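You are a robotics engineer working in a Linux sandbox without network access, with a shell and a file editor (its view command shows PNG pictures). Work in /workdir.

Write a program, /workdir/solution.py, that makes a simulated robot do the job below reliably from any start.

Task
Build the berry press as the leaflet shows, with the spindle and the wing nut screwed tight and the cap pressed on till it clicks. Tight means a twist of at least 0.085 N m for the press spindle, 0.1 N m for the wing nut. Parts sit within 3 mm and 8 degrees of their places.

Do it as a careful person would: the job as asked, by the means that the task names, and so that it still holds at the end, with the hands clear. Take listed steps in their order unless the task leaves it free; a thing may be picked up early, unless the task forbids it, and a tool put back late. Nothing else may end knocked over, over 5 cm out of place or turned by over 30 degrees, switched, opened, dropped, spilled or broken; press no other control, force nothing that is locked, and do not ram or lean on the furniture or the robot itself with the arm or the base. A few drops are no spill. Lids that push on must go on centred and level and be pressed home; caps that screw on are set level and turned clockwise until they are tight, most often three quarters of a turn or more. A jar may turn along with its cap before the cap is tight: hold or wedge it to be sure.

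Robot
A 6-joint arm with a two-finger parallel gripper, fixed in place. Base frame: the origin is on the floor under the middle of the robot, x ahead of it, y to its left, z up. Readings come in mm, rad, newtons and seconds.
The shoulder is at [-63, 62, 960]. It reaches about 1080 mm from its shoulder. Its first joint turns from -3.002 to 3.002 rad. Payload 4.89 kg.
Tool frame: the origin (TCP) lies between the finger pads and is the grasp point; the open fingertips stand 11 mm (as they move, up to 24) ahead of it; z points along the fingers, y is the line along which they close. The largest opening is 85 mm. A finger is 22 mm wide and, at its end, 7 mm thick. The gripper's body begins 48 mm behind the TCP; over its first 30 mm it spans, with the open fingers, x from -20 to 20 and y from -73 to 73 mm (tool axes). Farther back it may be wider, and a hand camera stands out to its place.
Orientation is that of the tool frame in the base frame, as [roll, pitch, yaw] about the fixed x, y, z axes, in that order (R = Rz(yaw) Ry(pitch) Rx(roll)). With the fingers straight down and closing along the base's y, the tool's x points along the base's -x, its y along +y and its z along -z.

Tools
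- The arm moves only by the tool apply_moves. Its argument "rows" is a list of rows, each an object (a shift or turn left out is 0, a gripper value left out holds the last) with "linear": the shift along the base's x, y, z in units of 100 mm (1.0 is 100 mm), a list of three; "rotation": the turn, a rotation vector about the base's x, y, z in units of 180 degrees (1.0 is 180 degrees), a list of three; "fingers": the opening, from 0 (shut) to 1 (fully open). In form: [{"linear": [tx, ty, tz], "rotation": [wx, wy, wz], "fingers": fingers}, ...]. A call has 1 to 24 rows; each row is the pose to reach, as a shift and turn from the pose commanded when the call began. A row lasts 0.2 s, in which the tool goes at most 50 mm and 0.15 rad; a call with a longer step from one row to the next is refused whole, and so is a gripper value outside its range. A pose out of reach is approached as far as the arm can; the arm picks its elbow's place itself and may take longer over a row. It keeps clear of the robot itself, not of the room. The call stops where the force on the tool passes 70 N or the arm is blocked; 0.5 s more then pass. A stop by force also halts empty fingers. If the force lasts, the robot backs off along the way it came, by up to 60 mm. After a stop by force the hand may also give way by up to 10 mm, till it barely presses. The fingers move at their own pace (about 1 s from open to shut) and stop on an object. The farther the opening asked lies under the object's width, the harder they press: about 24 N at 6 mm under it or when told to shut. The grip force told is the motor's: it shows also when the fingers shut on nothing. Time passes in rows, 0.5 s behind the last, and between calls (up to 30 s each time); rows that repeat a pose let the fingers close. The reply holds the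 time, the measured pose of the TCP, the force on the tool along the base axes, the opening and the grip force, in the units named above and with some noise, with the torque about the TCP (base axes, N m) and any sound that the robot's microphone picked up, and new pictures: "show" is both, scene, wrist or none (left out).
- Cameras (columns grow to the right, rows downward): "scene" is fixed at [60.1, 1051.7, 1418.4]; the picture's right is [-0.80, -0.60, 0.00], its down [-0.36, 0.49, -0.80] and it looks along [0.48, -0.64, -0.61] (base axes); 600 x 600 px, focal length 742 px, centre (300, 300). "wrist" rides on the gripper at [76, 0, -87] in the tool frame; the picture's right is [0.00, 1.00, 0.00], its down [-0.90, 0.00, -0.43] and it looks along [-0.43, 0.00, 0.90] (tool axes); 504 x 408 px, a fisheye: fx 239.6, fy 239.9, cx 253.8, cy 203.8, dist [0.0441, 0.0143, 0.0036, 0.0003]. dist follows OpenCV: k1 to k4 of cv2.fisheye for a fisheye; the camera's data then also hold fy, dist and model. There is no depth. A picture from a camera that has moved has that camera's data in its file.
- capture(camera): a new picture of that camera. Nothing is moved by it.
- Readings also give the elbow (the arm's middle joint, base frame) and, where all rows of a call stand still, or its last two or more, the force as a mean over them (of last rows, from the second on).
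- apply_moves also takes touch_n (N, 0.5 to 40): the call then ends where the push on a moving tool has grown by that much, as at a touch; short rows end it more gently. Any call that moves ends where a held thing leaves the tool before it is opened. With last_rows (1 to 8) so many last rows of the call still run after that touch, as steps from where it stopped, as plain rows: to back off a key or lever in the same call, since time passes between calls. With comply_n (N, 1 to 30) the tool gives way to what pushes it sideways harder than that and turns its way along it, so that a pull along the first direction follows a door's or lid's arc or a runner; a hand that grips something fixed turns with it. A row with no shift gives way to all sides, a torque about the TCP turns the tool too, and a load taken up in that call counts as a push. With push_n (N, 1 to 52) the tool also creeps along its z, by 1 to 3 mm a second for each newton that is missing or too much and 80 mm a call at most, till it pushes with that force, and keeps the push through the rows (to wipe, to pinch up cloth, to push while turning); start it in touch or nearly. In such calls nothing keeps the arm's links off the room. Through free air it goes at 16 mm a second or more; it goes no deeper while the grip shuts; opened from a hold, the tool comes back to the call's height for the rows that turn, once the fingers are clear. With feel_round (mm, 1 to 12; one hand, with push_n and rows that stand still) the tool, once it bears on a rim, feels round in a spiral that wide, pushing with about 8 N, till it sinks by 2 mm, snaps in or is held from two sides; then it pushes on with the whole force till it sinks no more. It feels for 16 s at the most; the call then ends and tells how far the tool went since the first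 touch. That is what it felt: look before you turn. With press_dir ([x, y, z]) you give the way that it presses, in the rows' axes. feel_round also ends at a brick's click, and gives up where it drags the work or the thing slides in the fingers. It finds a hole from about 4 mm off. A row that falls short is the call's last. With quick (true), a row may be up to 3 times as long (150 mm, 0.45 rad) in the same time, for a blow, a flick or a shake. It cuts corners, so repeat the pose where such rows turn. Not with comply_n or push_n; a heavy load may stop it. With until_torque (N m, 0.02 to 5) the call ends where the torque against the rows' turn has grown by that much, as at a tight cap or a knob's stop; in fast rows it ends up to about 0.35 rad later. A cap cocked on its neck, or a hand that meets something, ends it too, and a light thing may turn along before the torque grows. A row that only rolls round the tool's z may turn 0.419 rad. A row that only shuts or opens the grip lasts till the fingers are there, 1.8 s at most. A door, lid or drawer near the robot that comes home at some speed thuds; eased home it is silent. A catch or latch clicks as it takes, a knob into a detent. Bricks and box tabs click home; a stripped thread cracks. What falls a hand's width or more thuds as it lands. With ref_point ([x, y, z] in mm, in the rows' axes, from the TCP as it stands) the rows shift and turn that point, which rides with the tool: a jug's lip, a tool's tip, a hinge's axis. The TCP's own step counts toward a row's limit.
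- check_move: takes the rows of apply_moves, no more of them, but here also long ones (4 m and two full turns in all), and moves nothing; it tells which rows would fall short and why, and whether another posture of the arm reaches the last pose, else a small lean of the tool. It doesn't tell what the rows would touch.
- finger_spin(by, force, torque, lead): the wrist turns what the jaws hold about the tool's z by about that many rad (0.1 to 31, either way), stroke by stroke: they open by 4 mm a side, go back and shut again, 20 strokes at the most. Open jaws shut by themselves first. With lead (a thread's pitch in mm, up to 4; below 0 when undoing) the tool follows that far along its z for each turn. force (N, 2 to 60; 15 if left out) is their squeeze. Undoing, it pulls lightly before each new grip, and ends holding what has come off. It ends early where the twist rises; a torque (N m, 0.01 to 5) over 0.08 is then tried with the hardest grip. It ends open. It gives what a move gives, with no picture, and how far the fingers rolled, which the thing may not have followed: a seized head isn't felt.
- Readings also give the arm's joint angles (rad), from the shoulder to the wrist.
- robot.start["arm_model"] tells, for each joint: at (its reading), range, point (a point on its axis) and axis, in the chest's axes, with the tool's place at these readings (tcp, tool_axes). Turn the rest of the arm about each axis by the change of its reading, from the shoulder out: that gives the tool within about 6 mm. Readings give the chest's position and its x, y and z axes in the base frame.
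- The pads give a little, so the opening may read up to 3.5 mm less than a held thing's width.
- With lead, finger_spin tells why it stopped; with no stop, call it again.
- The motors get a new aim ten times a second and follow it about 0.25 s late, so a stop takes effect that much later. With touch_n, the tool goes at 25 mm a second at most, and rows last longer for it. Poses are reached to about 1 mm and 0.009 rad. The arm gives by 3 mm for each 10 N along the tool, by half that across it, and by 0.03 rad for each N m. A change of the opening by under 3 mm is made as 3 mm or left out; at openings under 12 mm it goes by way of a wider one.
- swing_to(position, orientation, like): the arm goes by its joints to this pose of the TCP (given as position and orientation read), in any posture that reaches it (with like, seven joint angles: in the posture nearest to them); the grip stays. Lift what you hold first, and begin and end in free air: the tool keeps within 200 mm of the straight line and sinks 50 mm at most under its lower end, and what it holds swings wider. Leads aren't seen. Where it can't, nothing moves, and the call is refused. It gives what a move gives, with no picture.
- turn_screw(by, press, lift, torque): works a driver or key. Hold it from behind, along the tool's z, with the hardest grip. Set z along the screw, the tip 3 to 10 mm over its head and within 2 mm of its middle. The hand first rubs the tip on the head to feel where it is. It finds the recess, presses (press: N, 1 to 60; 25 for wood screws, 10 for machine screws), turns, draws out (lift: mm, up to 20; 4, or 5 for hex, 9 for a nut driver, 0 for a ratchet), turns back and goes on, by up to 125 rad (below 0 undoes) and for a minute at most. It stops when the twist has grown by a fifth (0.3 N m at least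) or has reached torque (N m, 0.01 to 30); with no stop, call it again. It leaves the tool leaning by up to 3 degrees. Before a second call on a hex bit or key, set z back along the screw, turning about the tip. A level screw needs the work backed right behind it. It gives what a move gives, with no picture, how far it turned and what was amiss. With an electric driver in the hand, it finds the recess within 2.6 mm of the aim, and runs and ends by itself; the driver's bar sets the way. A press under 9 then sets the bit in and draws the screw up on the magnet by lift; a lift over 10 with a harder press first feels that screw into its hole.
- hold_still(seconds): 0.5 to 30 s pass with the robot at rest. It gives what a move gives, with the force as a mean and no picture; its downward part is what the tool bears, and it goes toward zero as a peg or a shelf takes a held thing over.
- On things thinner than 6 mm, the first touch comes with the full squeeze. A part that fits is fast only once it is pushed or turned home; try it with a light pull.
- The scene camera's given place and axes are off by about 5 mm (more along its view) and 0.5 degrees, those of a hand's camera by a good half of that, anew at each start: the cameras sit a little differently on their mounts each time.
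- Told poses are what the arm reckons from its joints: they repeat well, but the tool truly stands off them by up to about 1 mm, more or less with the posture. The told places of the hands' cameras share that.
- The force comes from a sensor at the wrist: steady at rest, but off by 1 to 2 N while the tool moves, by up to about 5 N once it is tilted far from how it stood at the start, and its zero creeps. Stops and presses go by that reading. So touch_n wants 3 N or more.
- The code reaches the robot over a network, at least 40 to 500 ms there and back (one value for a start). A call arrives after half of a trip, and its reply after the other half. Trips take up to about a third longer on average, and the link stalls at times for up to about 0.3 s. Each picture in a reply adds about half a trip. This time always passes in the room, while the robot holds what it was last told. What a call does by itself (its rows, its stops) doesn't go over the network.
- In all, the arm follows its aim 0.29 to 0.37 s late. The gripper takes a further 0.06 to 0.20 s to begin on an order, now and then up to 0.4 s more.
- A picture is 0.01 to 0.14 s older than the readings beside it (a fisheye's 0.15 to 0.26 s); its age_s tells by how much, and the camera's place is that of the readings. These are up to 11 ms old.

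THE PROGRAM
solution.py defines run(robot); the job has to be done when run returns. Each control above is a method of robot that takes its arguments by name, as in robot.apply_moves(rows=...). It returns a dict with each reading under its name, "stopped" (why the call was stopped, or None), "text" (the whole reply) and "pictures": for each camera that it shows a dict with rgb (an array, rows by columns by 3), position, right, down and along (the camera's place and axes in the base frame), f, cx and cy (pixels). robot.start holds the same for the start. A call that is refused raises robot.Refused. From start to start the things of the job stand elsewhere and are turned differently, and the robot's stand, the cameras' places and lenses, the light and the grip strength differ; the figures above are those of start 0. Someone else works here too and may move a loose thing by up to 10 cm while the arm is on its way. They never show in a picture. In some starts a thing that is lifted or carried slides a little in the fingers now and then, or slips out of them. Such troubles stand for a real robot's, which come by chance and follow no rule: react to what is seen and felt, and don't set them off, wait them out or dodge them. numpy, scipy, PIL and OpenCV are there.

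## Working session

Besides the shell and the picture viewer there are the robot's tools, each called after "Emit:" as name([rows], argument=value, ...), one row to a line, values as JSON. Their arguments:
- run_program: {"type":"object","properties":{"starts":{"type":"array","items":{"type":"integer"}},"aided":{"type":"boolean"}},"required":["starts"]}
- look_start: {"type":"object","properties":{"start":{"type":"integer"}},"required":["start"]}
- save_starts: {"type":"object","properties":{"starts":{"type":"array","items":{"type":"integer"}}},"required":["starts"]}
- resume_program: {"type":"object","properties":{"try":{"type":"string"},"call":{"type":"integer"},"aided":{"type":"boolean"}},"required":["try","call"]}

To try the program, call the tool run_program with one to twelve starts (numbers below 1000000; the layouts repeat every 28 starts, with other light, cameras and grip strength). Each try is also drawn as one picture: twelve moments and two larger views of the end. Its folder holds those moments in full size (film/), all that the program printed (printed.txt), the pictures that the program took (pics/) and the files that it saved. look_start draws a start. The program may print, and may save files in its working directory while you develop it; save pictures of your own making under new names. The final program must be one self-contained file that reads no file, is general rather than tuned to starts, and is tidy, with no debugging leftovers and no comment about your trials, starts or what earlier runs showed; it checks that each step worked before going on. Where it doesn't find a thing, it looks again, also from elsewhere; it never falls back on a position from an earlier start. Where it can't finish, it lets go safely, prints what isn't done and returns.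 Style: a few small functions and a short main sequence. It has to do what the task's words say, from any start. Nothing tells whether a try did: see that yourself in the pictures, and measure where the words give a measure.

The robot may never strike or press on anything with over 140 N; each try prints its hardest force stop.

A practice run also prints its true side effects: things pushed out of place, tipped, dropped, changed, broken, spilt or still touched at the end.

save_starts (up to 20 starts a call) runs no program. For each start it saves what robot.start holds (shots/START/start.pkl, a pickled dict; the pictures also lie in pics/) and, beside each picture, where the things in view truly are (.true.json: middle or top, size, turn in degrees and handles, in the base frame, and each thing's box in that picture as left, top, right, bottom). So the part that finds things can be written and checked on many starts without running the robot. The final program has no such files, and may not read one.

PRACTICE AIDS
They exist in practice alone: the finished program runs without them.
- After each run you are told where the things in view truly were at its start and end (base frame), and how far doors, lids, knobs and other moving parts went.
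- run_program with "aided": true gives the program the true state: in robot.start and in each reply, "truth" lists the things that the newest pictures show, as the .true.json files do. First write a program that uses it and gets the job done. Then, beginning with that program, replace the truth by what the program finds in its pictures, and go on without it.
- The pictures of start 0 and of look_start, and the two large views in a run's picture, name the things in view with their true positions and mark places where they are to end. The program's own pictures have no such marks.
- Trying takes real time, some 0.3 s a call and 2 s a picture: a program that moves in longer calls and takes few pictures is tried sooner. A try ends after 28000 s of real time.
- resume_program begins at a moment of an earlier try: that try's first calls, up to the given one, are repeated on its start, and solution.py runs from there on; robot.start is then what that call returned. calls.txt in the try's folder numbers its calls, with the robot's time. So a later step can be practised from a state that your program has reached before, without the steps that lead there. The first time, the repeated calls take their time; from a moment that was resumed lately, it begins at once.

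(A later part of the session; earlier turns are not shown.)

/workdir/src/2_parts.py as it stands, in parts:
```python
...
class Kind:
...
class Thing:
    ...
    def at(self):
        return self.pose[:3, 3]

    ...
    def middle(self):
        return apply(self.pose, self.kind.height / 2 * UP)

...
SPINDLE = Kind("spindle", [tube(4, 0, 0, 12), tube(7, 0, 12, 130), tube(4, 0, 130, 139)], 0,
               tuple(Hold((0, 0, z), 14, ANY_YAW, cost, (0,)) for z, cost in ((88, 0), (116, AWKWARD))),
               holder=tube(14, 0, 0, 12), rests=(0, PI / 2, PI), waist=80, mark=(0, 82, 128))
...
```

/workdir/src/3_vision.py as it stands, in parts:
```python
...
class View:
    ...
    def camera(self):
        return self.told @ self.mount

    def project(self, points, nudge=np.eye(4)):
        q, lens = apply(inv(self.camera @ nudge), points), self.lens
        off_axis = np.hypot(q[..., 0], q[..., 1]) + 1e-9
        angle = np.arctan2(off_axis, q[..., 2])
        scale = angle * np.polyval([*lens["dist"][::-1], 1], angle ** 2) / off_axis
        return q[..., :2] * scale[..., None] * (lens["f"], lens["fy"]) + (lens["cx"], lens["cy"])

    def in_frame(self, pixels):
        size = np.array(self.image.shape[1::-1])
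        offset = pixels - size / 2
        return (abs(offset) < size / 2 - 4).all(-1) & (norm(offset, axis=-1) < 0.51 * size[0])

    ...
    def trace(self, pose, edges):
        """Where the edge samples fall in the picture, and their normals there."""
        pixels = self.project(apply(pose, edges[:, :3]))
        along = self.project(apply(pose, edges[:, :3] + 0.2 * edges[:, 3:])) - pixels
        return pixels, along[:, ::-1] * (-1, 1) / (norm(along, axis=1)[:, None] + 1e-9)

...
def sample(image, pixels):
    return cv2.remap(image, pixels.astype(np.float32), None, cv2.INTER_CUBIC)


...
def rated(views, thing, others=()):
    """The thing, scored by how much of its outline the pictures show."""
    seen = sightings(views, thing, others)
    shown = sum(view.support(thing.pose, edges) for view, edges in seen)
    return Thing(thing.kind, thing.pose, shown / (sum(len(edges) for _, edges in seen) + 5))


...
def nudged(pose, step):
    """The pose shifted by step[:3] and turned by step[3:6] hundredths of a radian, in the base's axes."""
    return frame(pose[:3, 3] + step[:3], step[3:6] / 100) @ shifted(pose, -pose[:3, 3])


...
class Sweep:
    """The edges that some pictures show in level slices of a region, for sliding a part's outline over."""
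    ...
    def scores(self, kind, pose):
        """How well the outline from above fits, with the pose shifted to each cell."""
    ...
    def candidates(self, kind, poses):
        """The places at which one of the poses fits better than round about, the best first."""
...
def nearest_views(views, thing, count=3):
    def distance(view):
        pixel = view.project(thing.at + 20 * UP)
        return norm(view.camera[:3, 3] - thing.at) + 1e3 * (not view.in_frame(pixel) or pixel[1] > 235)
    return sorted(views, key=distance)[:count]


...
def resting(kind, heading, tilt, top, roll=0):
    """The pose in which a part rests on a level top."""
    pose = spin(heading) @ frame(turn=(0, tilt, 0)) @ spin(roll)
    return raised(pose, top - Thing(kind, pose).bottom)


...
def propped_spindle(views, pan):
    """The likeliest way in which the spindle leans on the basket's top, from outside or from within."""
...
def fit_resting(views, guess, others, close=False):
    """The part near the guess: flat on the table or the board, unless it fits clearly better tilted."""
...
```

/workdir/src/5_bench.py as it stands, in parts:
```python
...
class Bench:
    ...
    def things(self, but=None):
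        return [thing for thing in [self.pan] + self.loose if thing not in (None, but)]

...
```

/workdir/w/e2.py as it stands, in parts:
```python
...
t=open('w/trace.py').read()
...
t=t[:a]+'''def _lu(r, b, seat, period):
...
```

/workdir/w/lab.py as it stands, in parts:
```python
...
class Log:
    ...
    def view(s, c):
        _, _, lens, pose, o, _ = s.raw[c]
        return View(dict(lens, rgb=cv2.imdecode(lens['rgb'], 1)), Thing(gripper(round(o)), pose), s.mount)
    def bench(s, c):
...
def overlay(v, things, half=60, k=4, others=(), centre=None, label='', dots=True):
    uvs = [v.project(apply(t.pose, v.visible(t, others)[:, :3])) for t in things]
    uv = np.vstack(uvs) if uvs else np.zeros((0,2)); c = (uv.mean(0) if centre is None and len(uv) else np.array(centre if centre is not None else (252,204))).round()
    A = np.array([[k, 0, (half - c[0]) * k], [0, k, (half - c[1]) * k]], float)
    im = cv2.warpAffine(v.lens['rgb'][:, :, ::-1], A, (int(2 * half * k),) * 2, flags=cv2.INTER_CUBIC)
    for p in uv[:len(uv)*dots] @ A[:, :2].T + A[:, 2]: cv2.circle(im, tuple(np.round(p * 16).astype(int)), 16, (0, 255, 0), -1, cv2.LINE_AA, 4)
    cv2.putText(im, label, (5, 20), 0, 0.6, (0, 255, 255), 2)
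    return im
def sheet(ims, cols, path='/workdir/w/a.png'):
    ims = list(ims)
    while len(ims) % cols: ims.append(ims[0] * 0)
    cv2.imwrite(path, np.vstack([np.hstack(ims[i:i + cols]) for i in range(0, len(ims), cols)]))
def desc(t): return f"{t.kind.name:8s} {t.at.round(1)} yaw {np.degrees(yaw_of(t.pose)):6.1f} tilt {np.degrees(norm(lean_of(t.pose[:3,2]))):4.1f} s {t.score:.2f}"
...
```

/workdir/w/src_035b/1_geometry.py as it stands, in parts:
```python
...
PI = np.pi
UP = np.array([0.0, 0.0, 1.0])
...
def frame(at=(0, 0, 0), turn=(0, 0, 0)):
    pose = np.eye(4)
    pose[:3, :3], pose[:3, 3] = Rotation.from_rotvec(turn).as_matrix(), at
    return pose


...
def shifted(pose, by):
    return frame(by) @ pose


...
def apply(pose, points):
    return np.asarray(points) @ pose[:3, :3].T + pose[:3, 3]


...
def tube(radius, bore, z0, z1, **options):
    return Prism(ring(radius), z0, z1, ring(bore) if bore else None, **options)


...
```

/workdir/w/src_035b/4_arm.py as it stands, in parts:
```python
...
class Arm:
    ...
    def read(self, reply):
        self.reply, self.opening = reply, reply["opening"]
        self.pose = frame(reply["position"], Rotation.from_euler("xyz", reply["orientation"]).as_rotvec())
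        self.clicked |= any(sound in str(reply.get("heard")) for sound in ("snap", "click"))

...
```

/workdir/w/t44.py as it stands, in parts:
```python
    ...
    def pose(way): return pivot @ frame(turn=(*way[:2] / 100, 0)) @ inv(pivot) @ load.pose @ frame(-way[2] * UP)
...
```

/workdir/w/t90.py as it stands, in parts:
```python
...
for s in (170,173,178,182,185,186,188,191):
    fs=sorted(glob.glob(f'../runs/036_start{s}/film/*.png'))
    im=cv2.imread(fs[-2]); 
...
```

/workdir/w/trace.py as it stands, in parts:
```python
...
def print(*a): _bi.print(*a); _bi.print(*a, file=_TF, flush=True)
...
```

View /workdir/w/a.png

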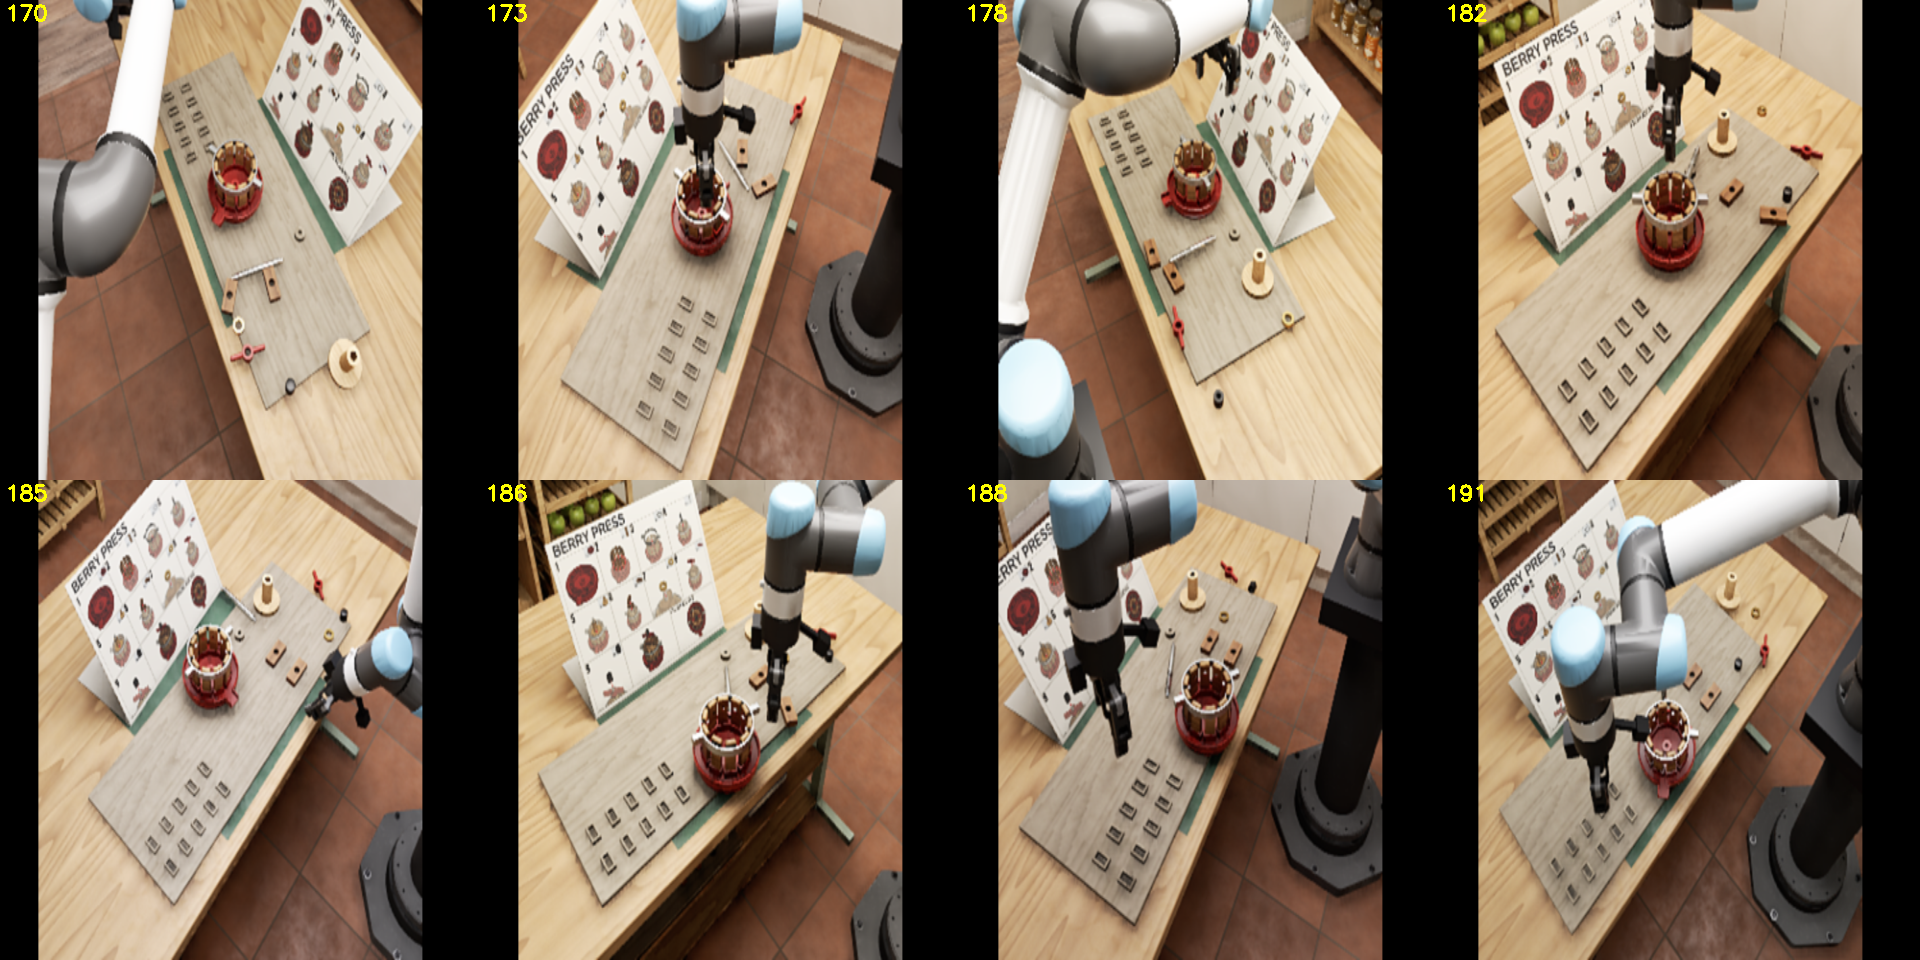

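```bash
cd /workdir/w && cat > t91.py <<'E'
from lab import *
import re
ims=[]
for s in (170,173,178,185,186,188):
    L=Log(f'036_start{s}')
    tr=open(f'../runs/036_start{s}/trace.txt').read()
    c0=int(re.findall(r'c(\d+)\] FAULT',tr)[-1])
    ids=[c for c in L.ids if c>c0][2:6]
    print(s,c0,ids)
    for c in ids:
        im=L.view(c).lens['rgb'][:,:,::-1].copy()[:300]; cv2.putText(im,f'{s} {c}',(5,20),0,0.6,(0,255,255),2); ims.append(im)
sheet(ims,4)
E
python3 t91.py
```

```text
170 261 [271, 273, 275, 277]
173 260 [270, 272, 274, 276]
178 260 [270, 272, 274, 276]
185 297 [307, 309, 311, 313]
186 318 [328, 330, 332, 334]
188 260 [270, 272, 274, 276]
```

View /workdir/w/a.png

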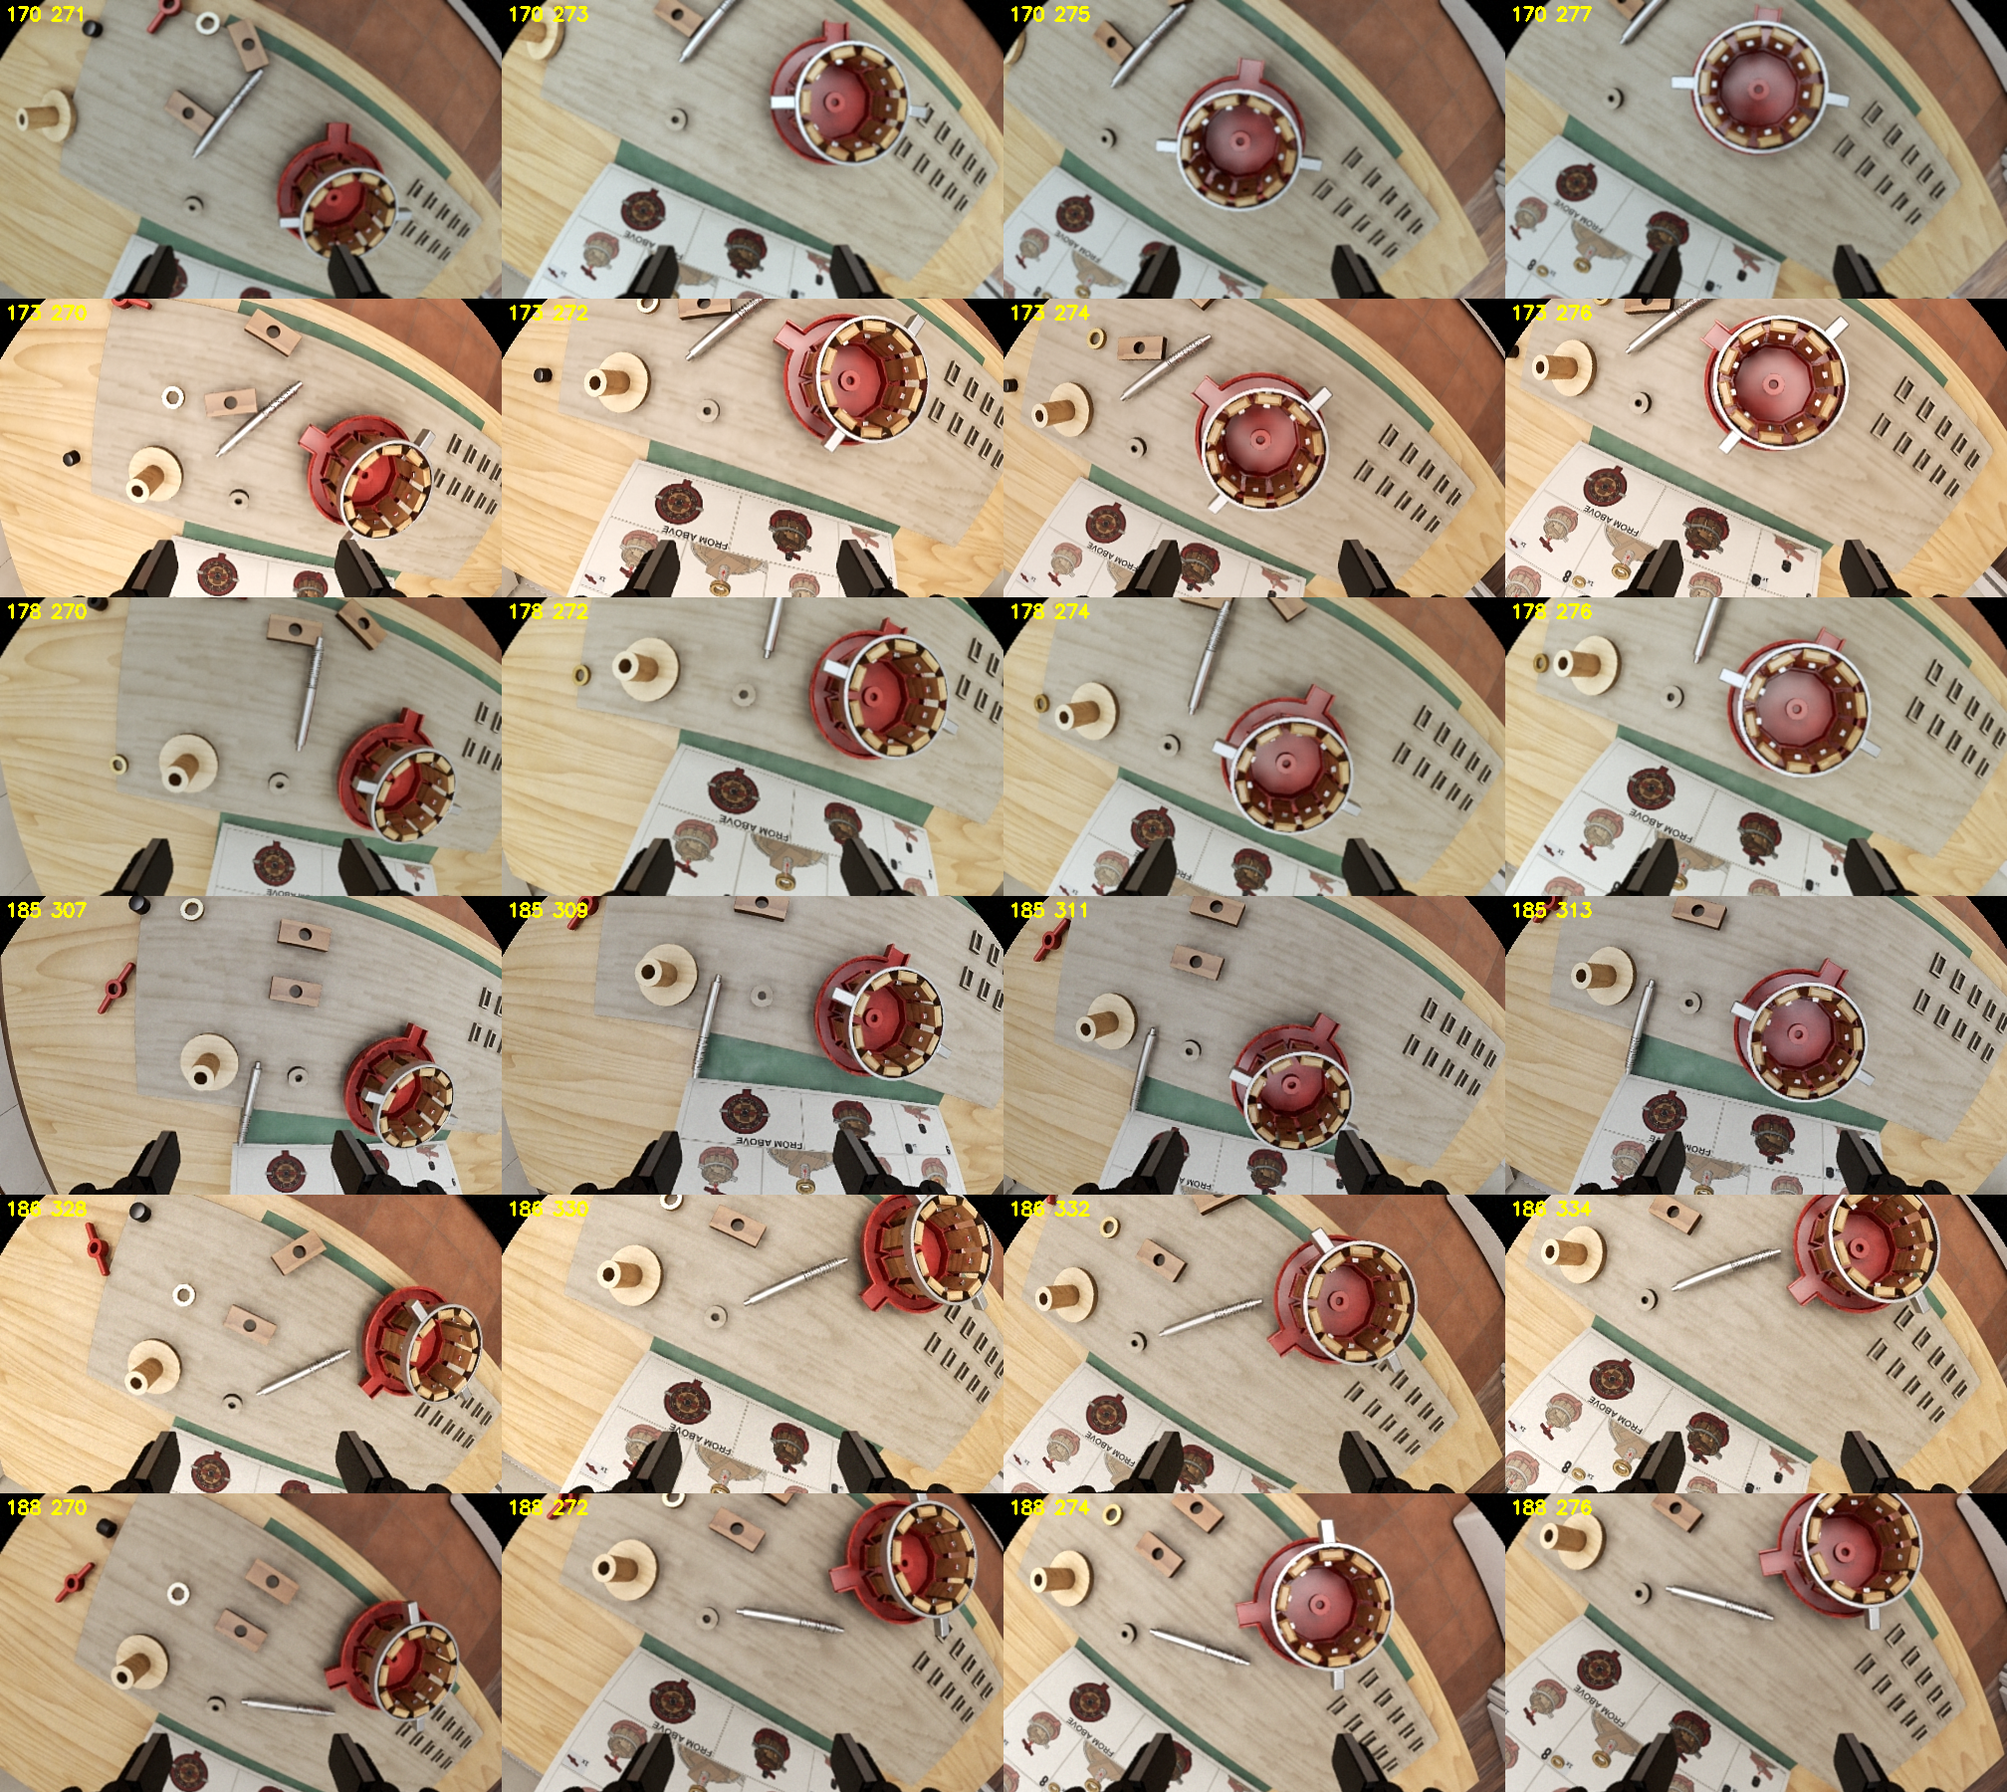

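```bash
cd /workdir/w && cat > t92.py <<'E'
from lab import *
import re
ims=[]
for s in (170,173,178,185,186,188,191,182):
    L=Log(f'036_start{s}')
    tr=open(f'../runs/036_start{s}/trace.txt').read()
    c0=int(re.findall(r'c(\d+)\] FAULT',tr)[-1])
    ids=[c for c in L.ids if c>c0][2:6]
    b=L.bench(ids[0]); sp=[t for t in b.loose if t.kind is SPINDLE][0]
    views=[L.view(c) for c in ids]; old=[L.view(c) for c in L.ids[:11]]
    area=sp.at[:2]-190, sp.at[:2]+190
    t0=time.time()
    sw=Sweep(views,*area); so=Sweep(old,*area)
    poses=[resting(SPINDLE,h,PI/2,750) for h in np.arange(0,PI,PI/48)]
    poses=[shifted(p,-Thing(SPINDLE,p).middle*(1,1,0)) for p in poses]
    A=np.array([sw.scores(SPINDLE,p) for p in poses]); B=np.array([so.scores(SPINDLE,p) for p in poses])
    print('==',s,'drop',sp.at.round(),round(time.time()-t0,1))
    for name,S in (('new',A),('diff',A-B.clip(0))):
        top=S.max(0); peaks=sorted(map(tuple,np.argwhere(top==cv2.dilate(top,np.ones((9,9))))),key=lambda c:-top[c])[:5]
        print(name,[(tuple(sw.grid[p].round().astype(int).tolist()),int(S[:,p[0],p[1]].argmax()*3.75),round(float(top[p]),2)) for p in peaks])
    p=peaks[0]; g=Thing(SPINDLE,shifted(poses[S[:,p[0],p[1]].argmax()],(*sw.grid[p],0)))
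    vs=nearest_views(views,g); f=fit_resting(vs,g,b.things(sp))
    print(desc(f), f.middle.round(), 'old', round(rated(nearest_views(old,f),f).score,2))
    ims.append(overlay(vs[0],[f],80,3,label=f'{s} {f.score:.2f}'))
sheet(ims,4)
E
python3 t92.py
```

```text
== 170 drop [593. 475. 750.] 0.8
new [((425, 441), 90, 0.4), ((425, 431), 90, 0.39), ((425, 455), 90, 0.39), ((427, 603), 90, 0.39), ((425, 415), 90, 0.37)]
diff [((519, 371), 172, 0.32), ((535, 361), 0, 0.31), ((543, 371), 168, 0.31), ((503, 381), 0, 0.27), ((493, 377), 172, 0.26)]
spindle  [465.9 376.  757. ] yaw   -8.0 tilt 90.0 s 0.15 [535. 366. 757.] old -0.12
== 173 drop [570. 343. 750.] 0.8
new [((492, 285), 150, 0.34), ((394, 209), 90, 0.31), ((674, 459), 90, 0.3), ((674, 439), 90, 0.3), ((674, 473), 90, 0.3)]
diff [((492, 285), 150, 0.34), ((514, 271), 150, 0.29), ((532, 255), 161, 0.26), ((392, 349), 90, 0.24), ((392, 339), 90, 0.23)]
spindle  [441.6 311.5 746.8] yaw  -32.1 tilt 90.0 s 0.13 [501. 275. 747.] old -0.03
== 178 drop [602. 303. 750.] 0.8
new [((676, 271), 90, 0.38), ((494, 283), 18, 0.33), ((674, 331), 90, 0.27), ((674, 341), 90, 0.27), ((526, 291), 176, 0.27)]
diff [((494, 283), 18, 0.33), ((526, 295), 176, 0.22), ((470, 291), 11, 0.21), ((444, 215), 86, 0.2), ((548, 289), 168, 0.19)]
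spindle  [557.9 290.6 724.1] yaw -136.7 tilt 71.7 s 0.24 [492. 282. 746.] old -0.07
== 185 drop [660. 280. 750.] 0.8
new [((708, 230), 176, 0.34), ((724, 296), 90, 0.31), ((708, 282), 90, 0.3), ((708, 292), 90, 0.3), ((724, 282), 90, 0.29)]
diff [((708, 230), 176, 0.34), ((710, 282), 90, 0.27), ((710, 294), 90, 0.26), ((774, 278), 86, 0.26), ((768, 406), 97, 0.25)]
spindle  [779.5 223.9 756.9] yaw  176.5 tilt 90.0 s 0.21 [710. 228. 757.] old -0.07
== 186 drop [555. 430. 750.] 0.9
new [((675, 372), 90, 0.38), ((377, 452), 90, 0.34), ((675, 478), 90, 0.34), ((675, 426), 90, 0.33), ((675, 438), 90, 0.33)]
diff [((377, 370), 90, 0.29), ((509, 462), 153, 0.27), ((515, 448), 131, 0.26), ((535, 436), 157, 0.25), ((567, 424), 135, 0.23)]
spindle  [378.5 304.1 771. ] yaw  121.6 tilt 79.9 s 0.20 [383. 372. 783.] old -0.09
== 188 drop [446. 431. 750.] 0.8
new [((274, 369), 90, 0.47), ((276, 409), 90, 0.44), ((274, 381), 90, 0.39), ((574, 371), 90, 0.36), ((574, 383), 90, 0.34)]
diff [((460, 461), 101, 0.3), ((454, 475), 123, 0.29), ((572, 389), 90, 0.25), ((572, 371), 90, 0.24), ((470, 425), 131, 0.24)]
spindle  [476.5 390.8 738.9] yaw  103.0 tilt 75.2 s 0.10 [460. 456. 757.] old 0.0
== 191 drop [412. 405. 750.] 0.8
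new [((320, 271), 90, 0.34), ((320, 295), 90, 0.29), ((388, 569), 0, 0.28), ((276, 313), 90, 0.28), ((276, 323), 90, 0.27)]
diff [((274, 347), 90, 0.25), ((290, 285), 90, 0.24), ((274, 325), 90, 0.24), ((274, 313), 90, 0.24), ((274, 267), 90, 0.23)]
spindle  [273.3 288.7 746.9] yaw   88.6 tilt 90.0 s 0.15 [275. 358. 747.] old 0.1
== 182 drop [454. 539. 750.] 0.8
new [((276, 665), 90, 0.36), ((276, 645), 90, 0.34), ((276, 609), 90, 0.33), ((276, 625), 90, 0.33), ((492, 449), 112, 0.31)]
diff [((496, 447), 105, 0.3), ((496, 437), 108, 0.29), ((488, 487), 120, 0.22), ((478, 481), 112, 0.22), ((482, 471), 112, 0.22)]
spindle  [515.9 380.8 761.7] yaw   70.8 tilt 86.6 s 0.13 [497. 448. 766.] old -0.01
```

View /workdir/w/a.png

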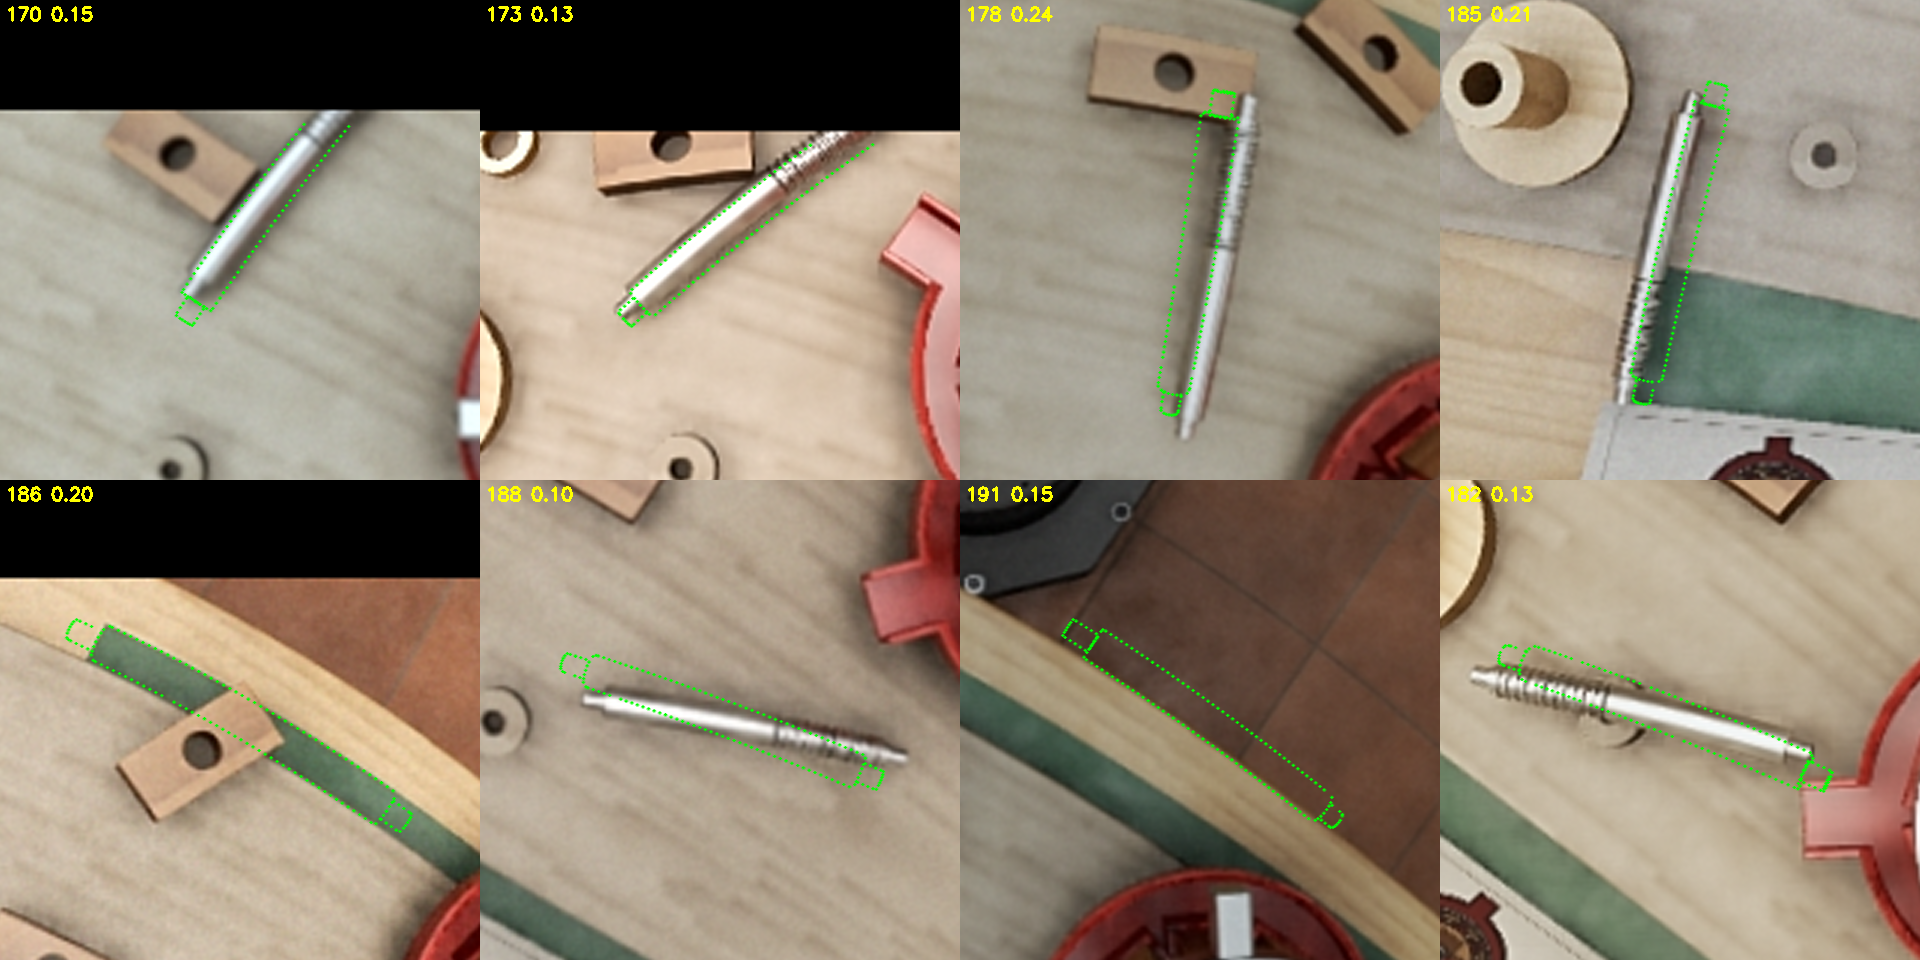

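```bash
cd /workdir/w && cat > t93.py <<'E'
from lab import *
import re
from scipy.optimize import minimize
def gleam(views, pose, parts=False):
    z=np.arange(-8,148,1.0); axis=apply(pose,np.outer(z,UP)); out=[]
    inside=(z>0)&(z<139); w=np.where(inside,1,-1.0); half=np.where((z>12)&(z<130),6,4)[:,None]
    for view in views:
        side=np.cross(pose[:3,2],pose[:3,3]-view.camera[:3,3]); side=half*side/norm(side)
        px=view.project(np.array([axis-side,axis,axis+side]))
        l,m,r=sample(view.image,px).mean(2); ok=view.in_frame(px[1])&(px[1][:,1]<260)
        ridge=np.tanh(np.minimum(m-l,m-r)/40)*ok
        out.append((ridge*w).sum()/139)
    return out if parts else np.mean(out)
def polish(views,pose,free):
    free=np.array(free,float); mid=frame(69.5*UP)
    at=lambda x: nudged(pose@mid,x*free)@inv(mid)
    r=minimize(lambda x:-gleam(views,at(x))+0.002*(x@x),np.zeros(6),method='Nelder-Mead',options=dict(initial_simplex=np.vstack([np.zeros(6),np.eye(6)]),xatol=.02,fatol=1e-3))
    return Thing(SPINDLE,at(r.x),-r.fun)
G=Kind('spindle',[tube(3.5,0,0,139)])
if __name__=='__main__':
  ims=[]
  for s in (170,173,178,185,186,188,191,182):
    L=Log(f'036_start{s}')
    tr=open(f'../runs/036_start{s}/trace.txt').read()
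    c0=int(re.findall(r'c(\d+)\] FAULT',tr)[-1])
    ids=[c for c in L.ids if c>c0][2:6]
    b=L.bench(ids[0]); sp=[t for t in b.loose if t.kind is SPINDLE][0]
    views=[L.view(c) for c in ids]
    area=sp.at[:2]-190, sp.at[:2]+190
    t0=time.time()
    sw=Sweep(views,*area)
    poses=[resting(G,h,PI/2,753.5) for h in np.arange(0,PI,PI/36)]
    poses=[shifted(p,-Thing(SPINDLE,p).middle*(1,1,0)) for p in poses]
    C=list(islice(sw.candidates(G,poses),40))
    F=[polish(views,c.pose,(4,4,2,2,2,4)) for c in C]
    order=np.argsort([-f.score for f in F])
    print('==',s,'drop',sp.at.round(),round(time.time()-t0,1))
    for k in order[:5]: print('  ',k,F[k].middle.round(),round(np.degrees(F[k].heading)),round(np.degrees(F[k].slant)),round(F[k].score,2),np.round(gleam(views,F[k].pose,1),2))
    f=F[order[0]]; v=views[int(np.argmax(gleam(views,f.pose,1)))]
    ims.append(overlay(v,[f],80,3,label=f'{s} {f.score:.2f}'))
  sheet(ims,4)
E
python3 t93.py
```

```text
== 170 drop [593. 475. 750.] 4.7
   0 [527. 366. 758.] 169 90 0.75 [1.01 0.62 0.93 0.43]
   19 [573. 357. 759.] 168 88 0.51 [0.6  0.6  0.55 0.42]
   1 [513. 368. 757.] 171 93 0.47 [0.78 0.46 0.78 0.29]
   30 [712. 502. 754.] 88 90 0.13 [0.06 0.19 0.16 0.17]
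   12 [435. 527. 751.] 90 90 0.12 [0.14 0.12 0.19 0.12]
== 173 drop [570. 343. 750.] 3.9
   0 [501. 273. 757.] 148 89 0.84 [0.96 0.73 0.97 0.71]
   37 [514. 204. 759.] 114 88 0.2 [0.16 0.24 0.18 0.26]
   24 [694. 492. 754.] 94 89 0.18 [0.   0.34 0.05 0.35]
   26 [662. 388. 753.] 88 90 0.16 [0.19 0.18 0.17 0.16]
   27 [660. 367. 755.] 87 89 0.14 [0.18 0.14 0.15 0.14]
== 178 drop [602. 303. 750.] 4.1
   0 [493. 288. 762.] 4 92 0.7 [0.93 0.48 0.94 0.53]
   1 [494. 288. 761.] 4 92 0.69 [0.93 0.49 0.92 0.53]
   9 [538. 291. 759.] 4 90 0.48 [0.57 0.46 0.56 0.49]
   11 [661. 366. 755.] 87 89 0.16 [0.17 0.17 0.12 0.21]
   17 [660. 361. 755.] 87 88 0.16 [0.15 0.15 0.2  0.18]
== 185 drop [660. 280. 750.] 4.3
   0 [715. 220. 757.] 176 90 0.94 [0.95 0.99 0.91 0.91]
   1 [715. 220. 758.] 176 89 0.92 [0.95 0.98 0.92 0.91]
   8 [759. 217. 758.] 175 89 0.44 [0.52 0.5  0.49 0.48]
   27 [664. 222. 759.] -2 89 0.29 [0.51 0.56 0.5  0.5 ]
   23 [563. 217. 759.] 95 89 0.2 [0.16 0.24 0.2  0.21]
== 186 drop [555. 430. 750.] 4.3
   0 [526. 446. 758.] 143 91 0.98 [0.97 1.   0.98 1.  ]
   20 [564. 418. 759.] 146 89 0.45 [0.45 0.44 0.5  0.5 ]
   5 [694. 518. 752.] 88 89 0.17 [0.   0.23 0.26 0.23]
   3 [694. 515. 753.] 88 89 0.16 [0.   0.22 0.26 0.24]
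   2 [694. 508. 752.] 88 90 0.16 [0.   0.21 0.26 0.24]
== 188 drop [446. 431. 750.] 4.3
   0 [456. 469. 758.] 114 90 0.97 [0.88 1.   1.   1.01]
   1 [464. 451. 759.] 115 90 0.72 [0.75 0.81 0.86 0.8 ]
   9 [594. 508. 753.] 88 89 0.15 [0.   0.19 0.28 0.19]
   29 [557. 427. 755.] 87 89 0.13 [0.1  0.14 0.15 0.15]
   21 [558. 460. 756.] 87 89 0.12 [0.08 0.14 0.17 0.15]
== 191 drop [412. 405. 750.] 4.2
   26 [442. 219. 759.] 91 89 0.15 [0.19 0.15 0.19 0.15]
   28 [440. 273. 759.] 94 90 0.1 [0.16 0.06 0.15 0.11]
   2 [333. 297. 752.] 89 91 0.09 [ 0.18  0.12  0.18 -0.06]
   35 [442. 252. 759.] 94 91 0.09 [0.15 0.08 0.09 0.08]
   31 [335. 576. 753.] 88 90 0.07 [0.14 0.01 0.1  0.09]
== 182 drop [454. 539. 750.] 4.8
   0 [503. 439. 767.] 113 90 0.89 [0.94 0.95 0.93 0.97]
   1 [503. 439. 767.] 113 90 0.83 [0.93 0.95 0.92 0.96]
   34 [502. 440. 768.] 113 90 0.7 [0.94 0.96 0.92 0.96]
   12 [597. 638. 754.] 93 90 0.26 [0.   0.35 0.36 0.35]
   14 [599. 543. 752.] 89 89 0.16 [0.05 0.22 0.23 0.24]
```

View /workdir/w/a.png

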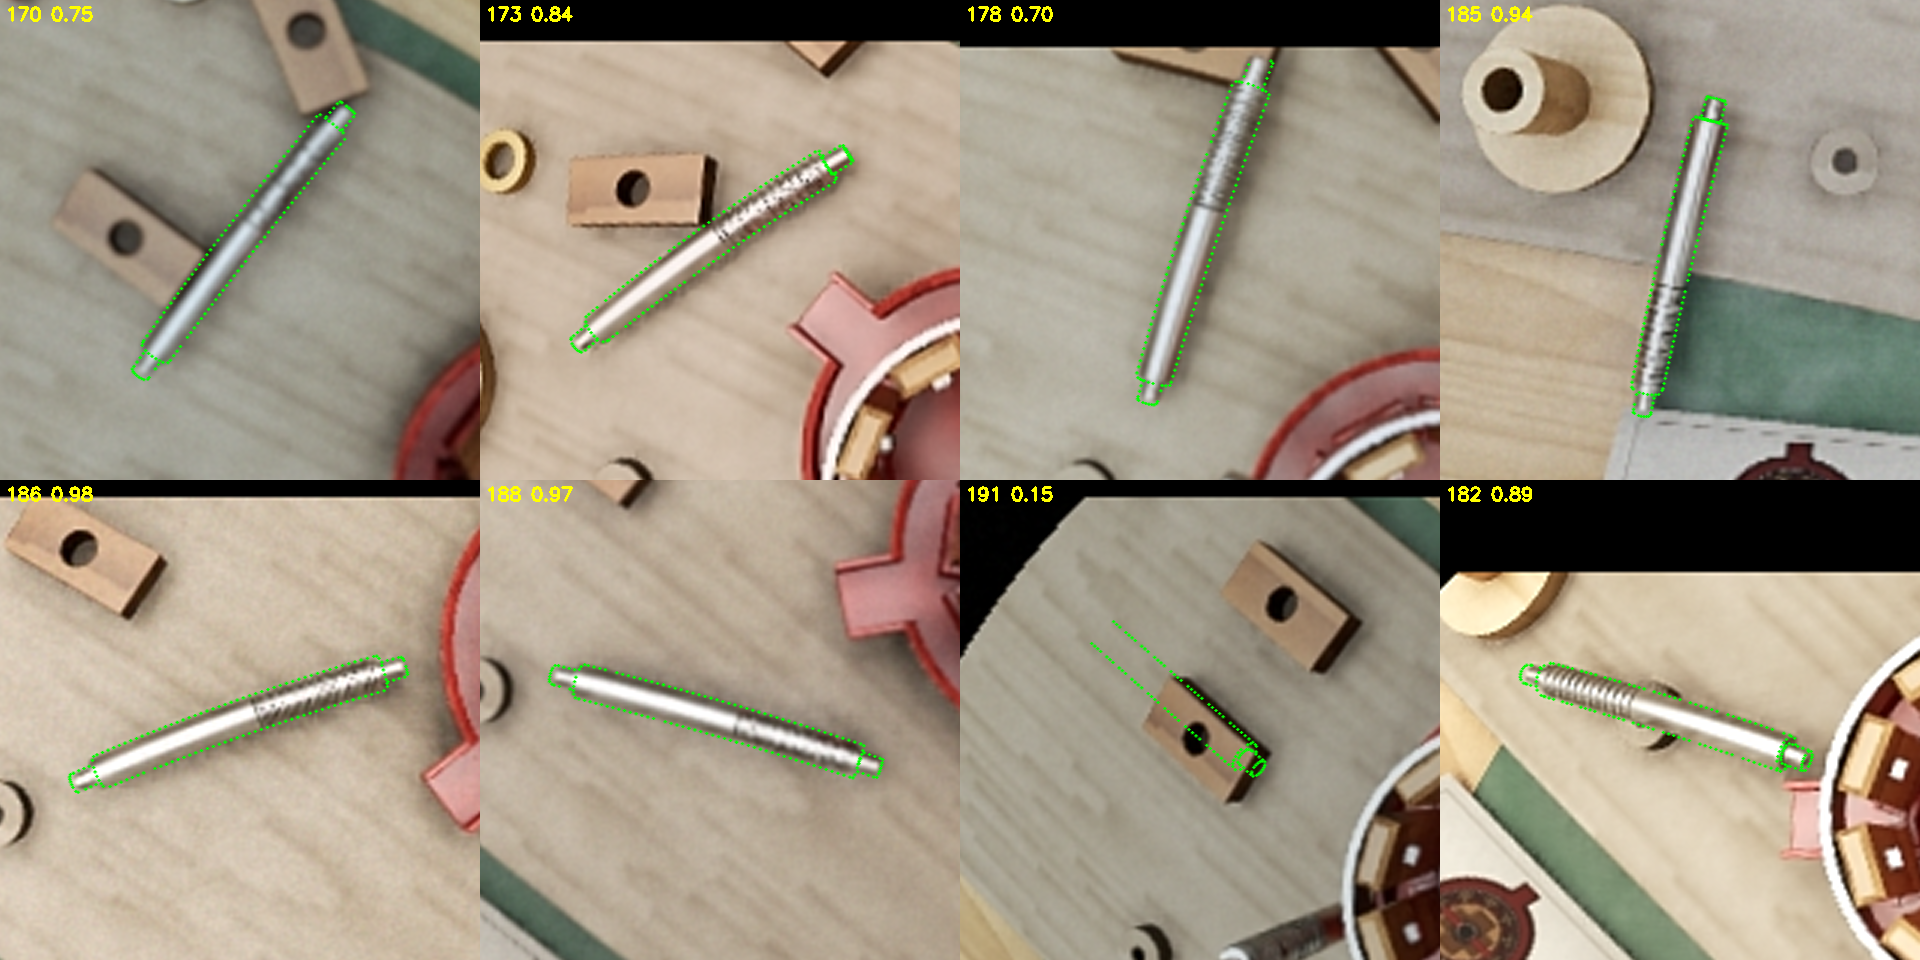

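```bash
cd /workdir/w && cat > t94.py <<'E'
from lab import *
L=Log('036_start191'); ids=[c for c in L.ids if c>257][:6]
b=L.bench(ids[2]); views=[L.view(c) for c in ids]
t0=time.time(); f=propped_spindle(views[2:],b.pan); print(desc(f),time.time()-t0, desc(b.pan))
sheet([overlay(v,[f],120,2.5,centre=v.project(b.pan.at+60*UP)) for v in views],3)
E
python3 t94.py
```

```text
spindle  [324.1 362.2 757.5] yaw -147.3 tilt 16.6 s 0.10 50.0071165561676 pan      [387.1 426.5 749.4] yaw -141.6 tilt  0.0 s 1.00
```

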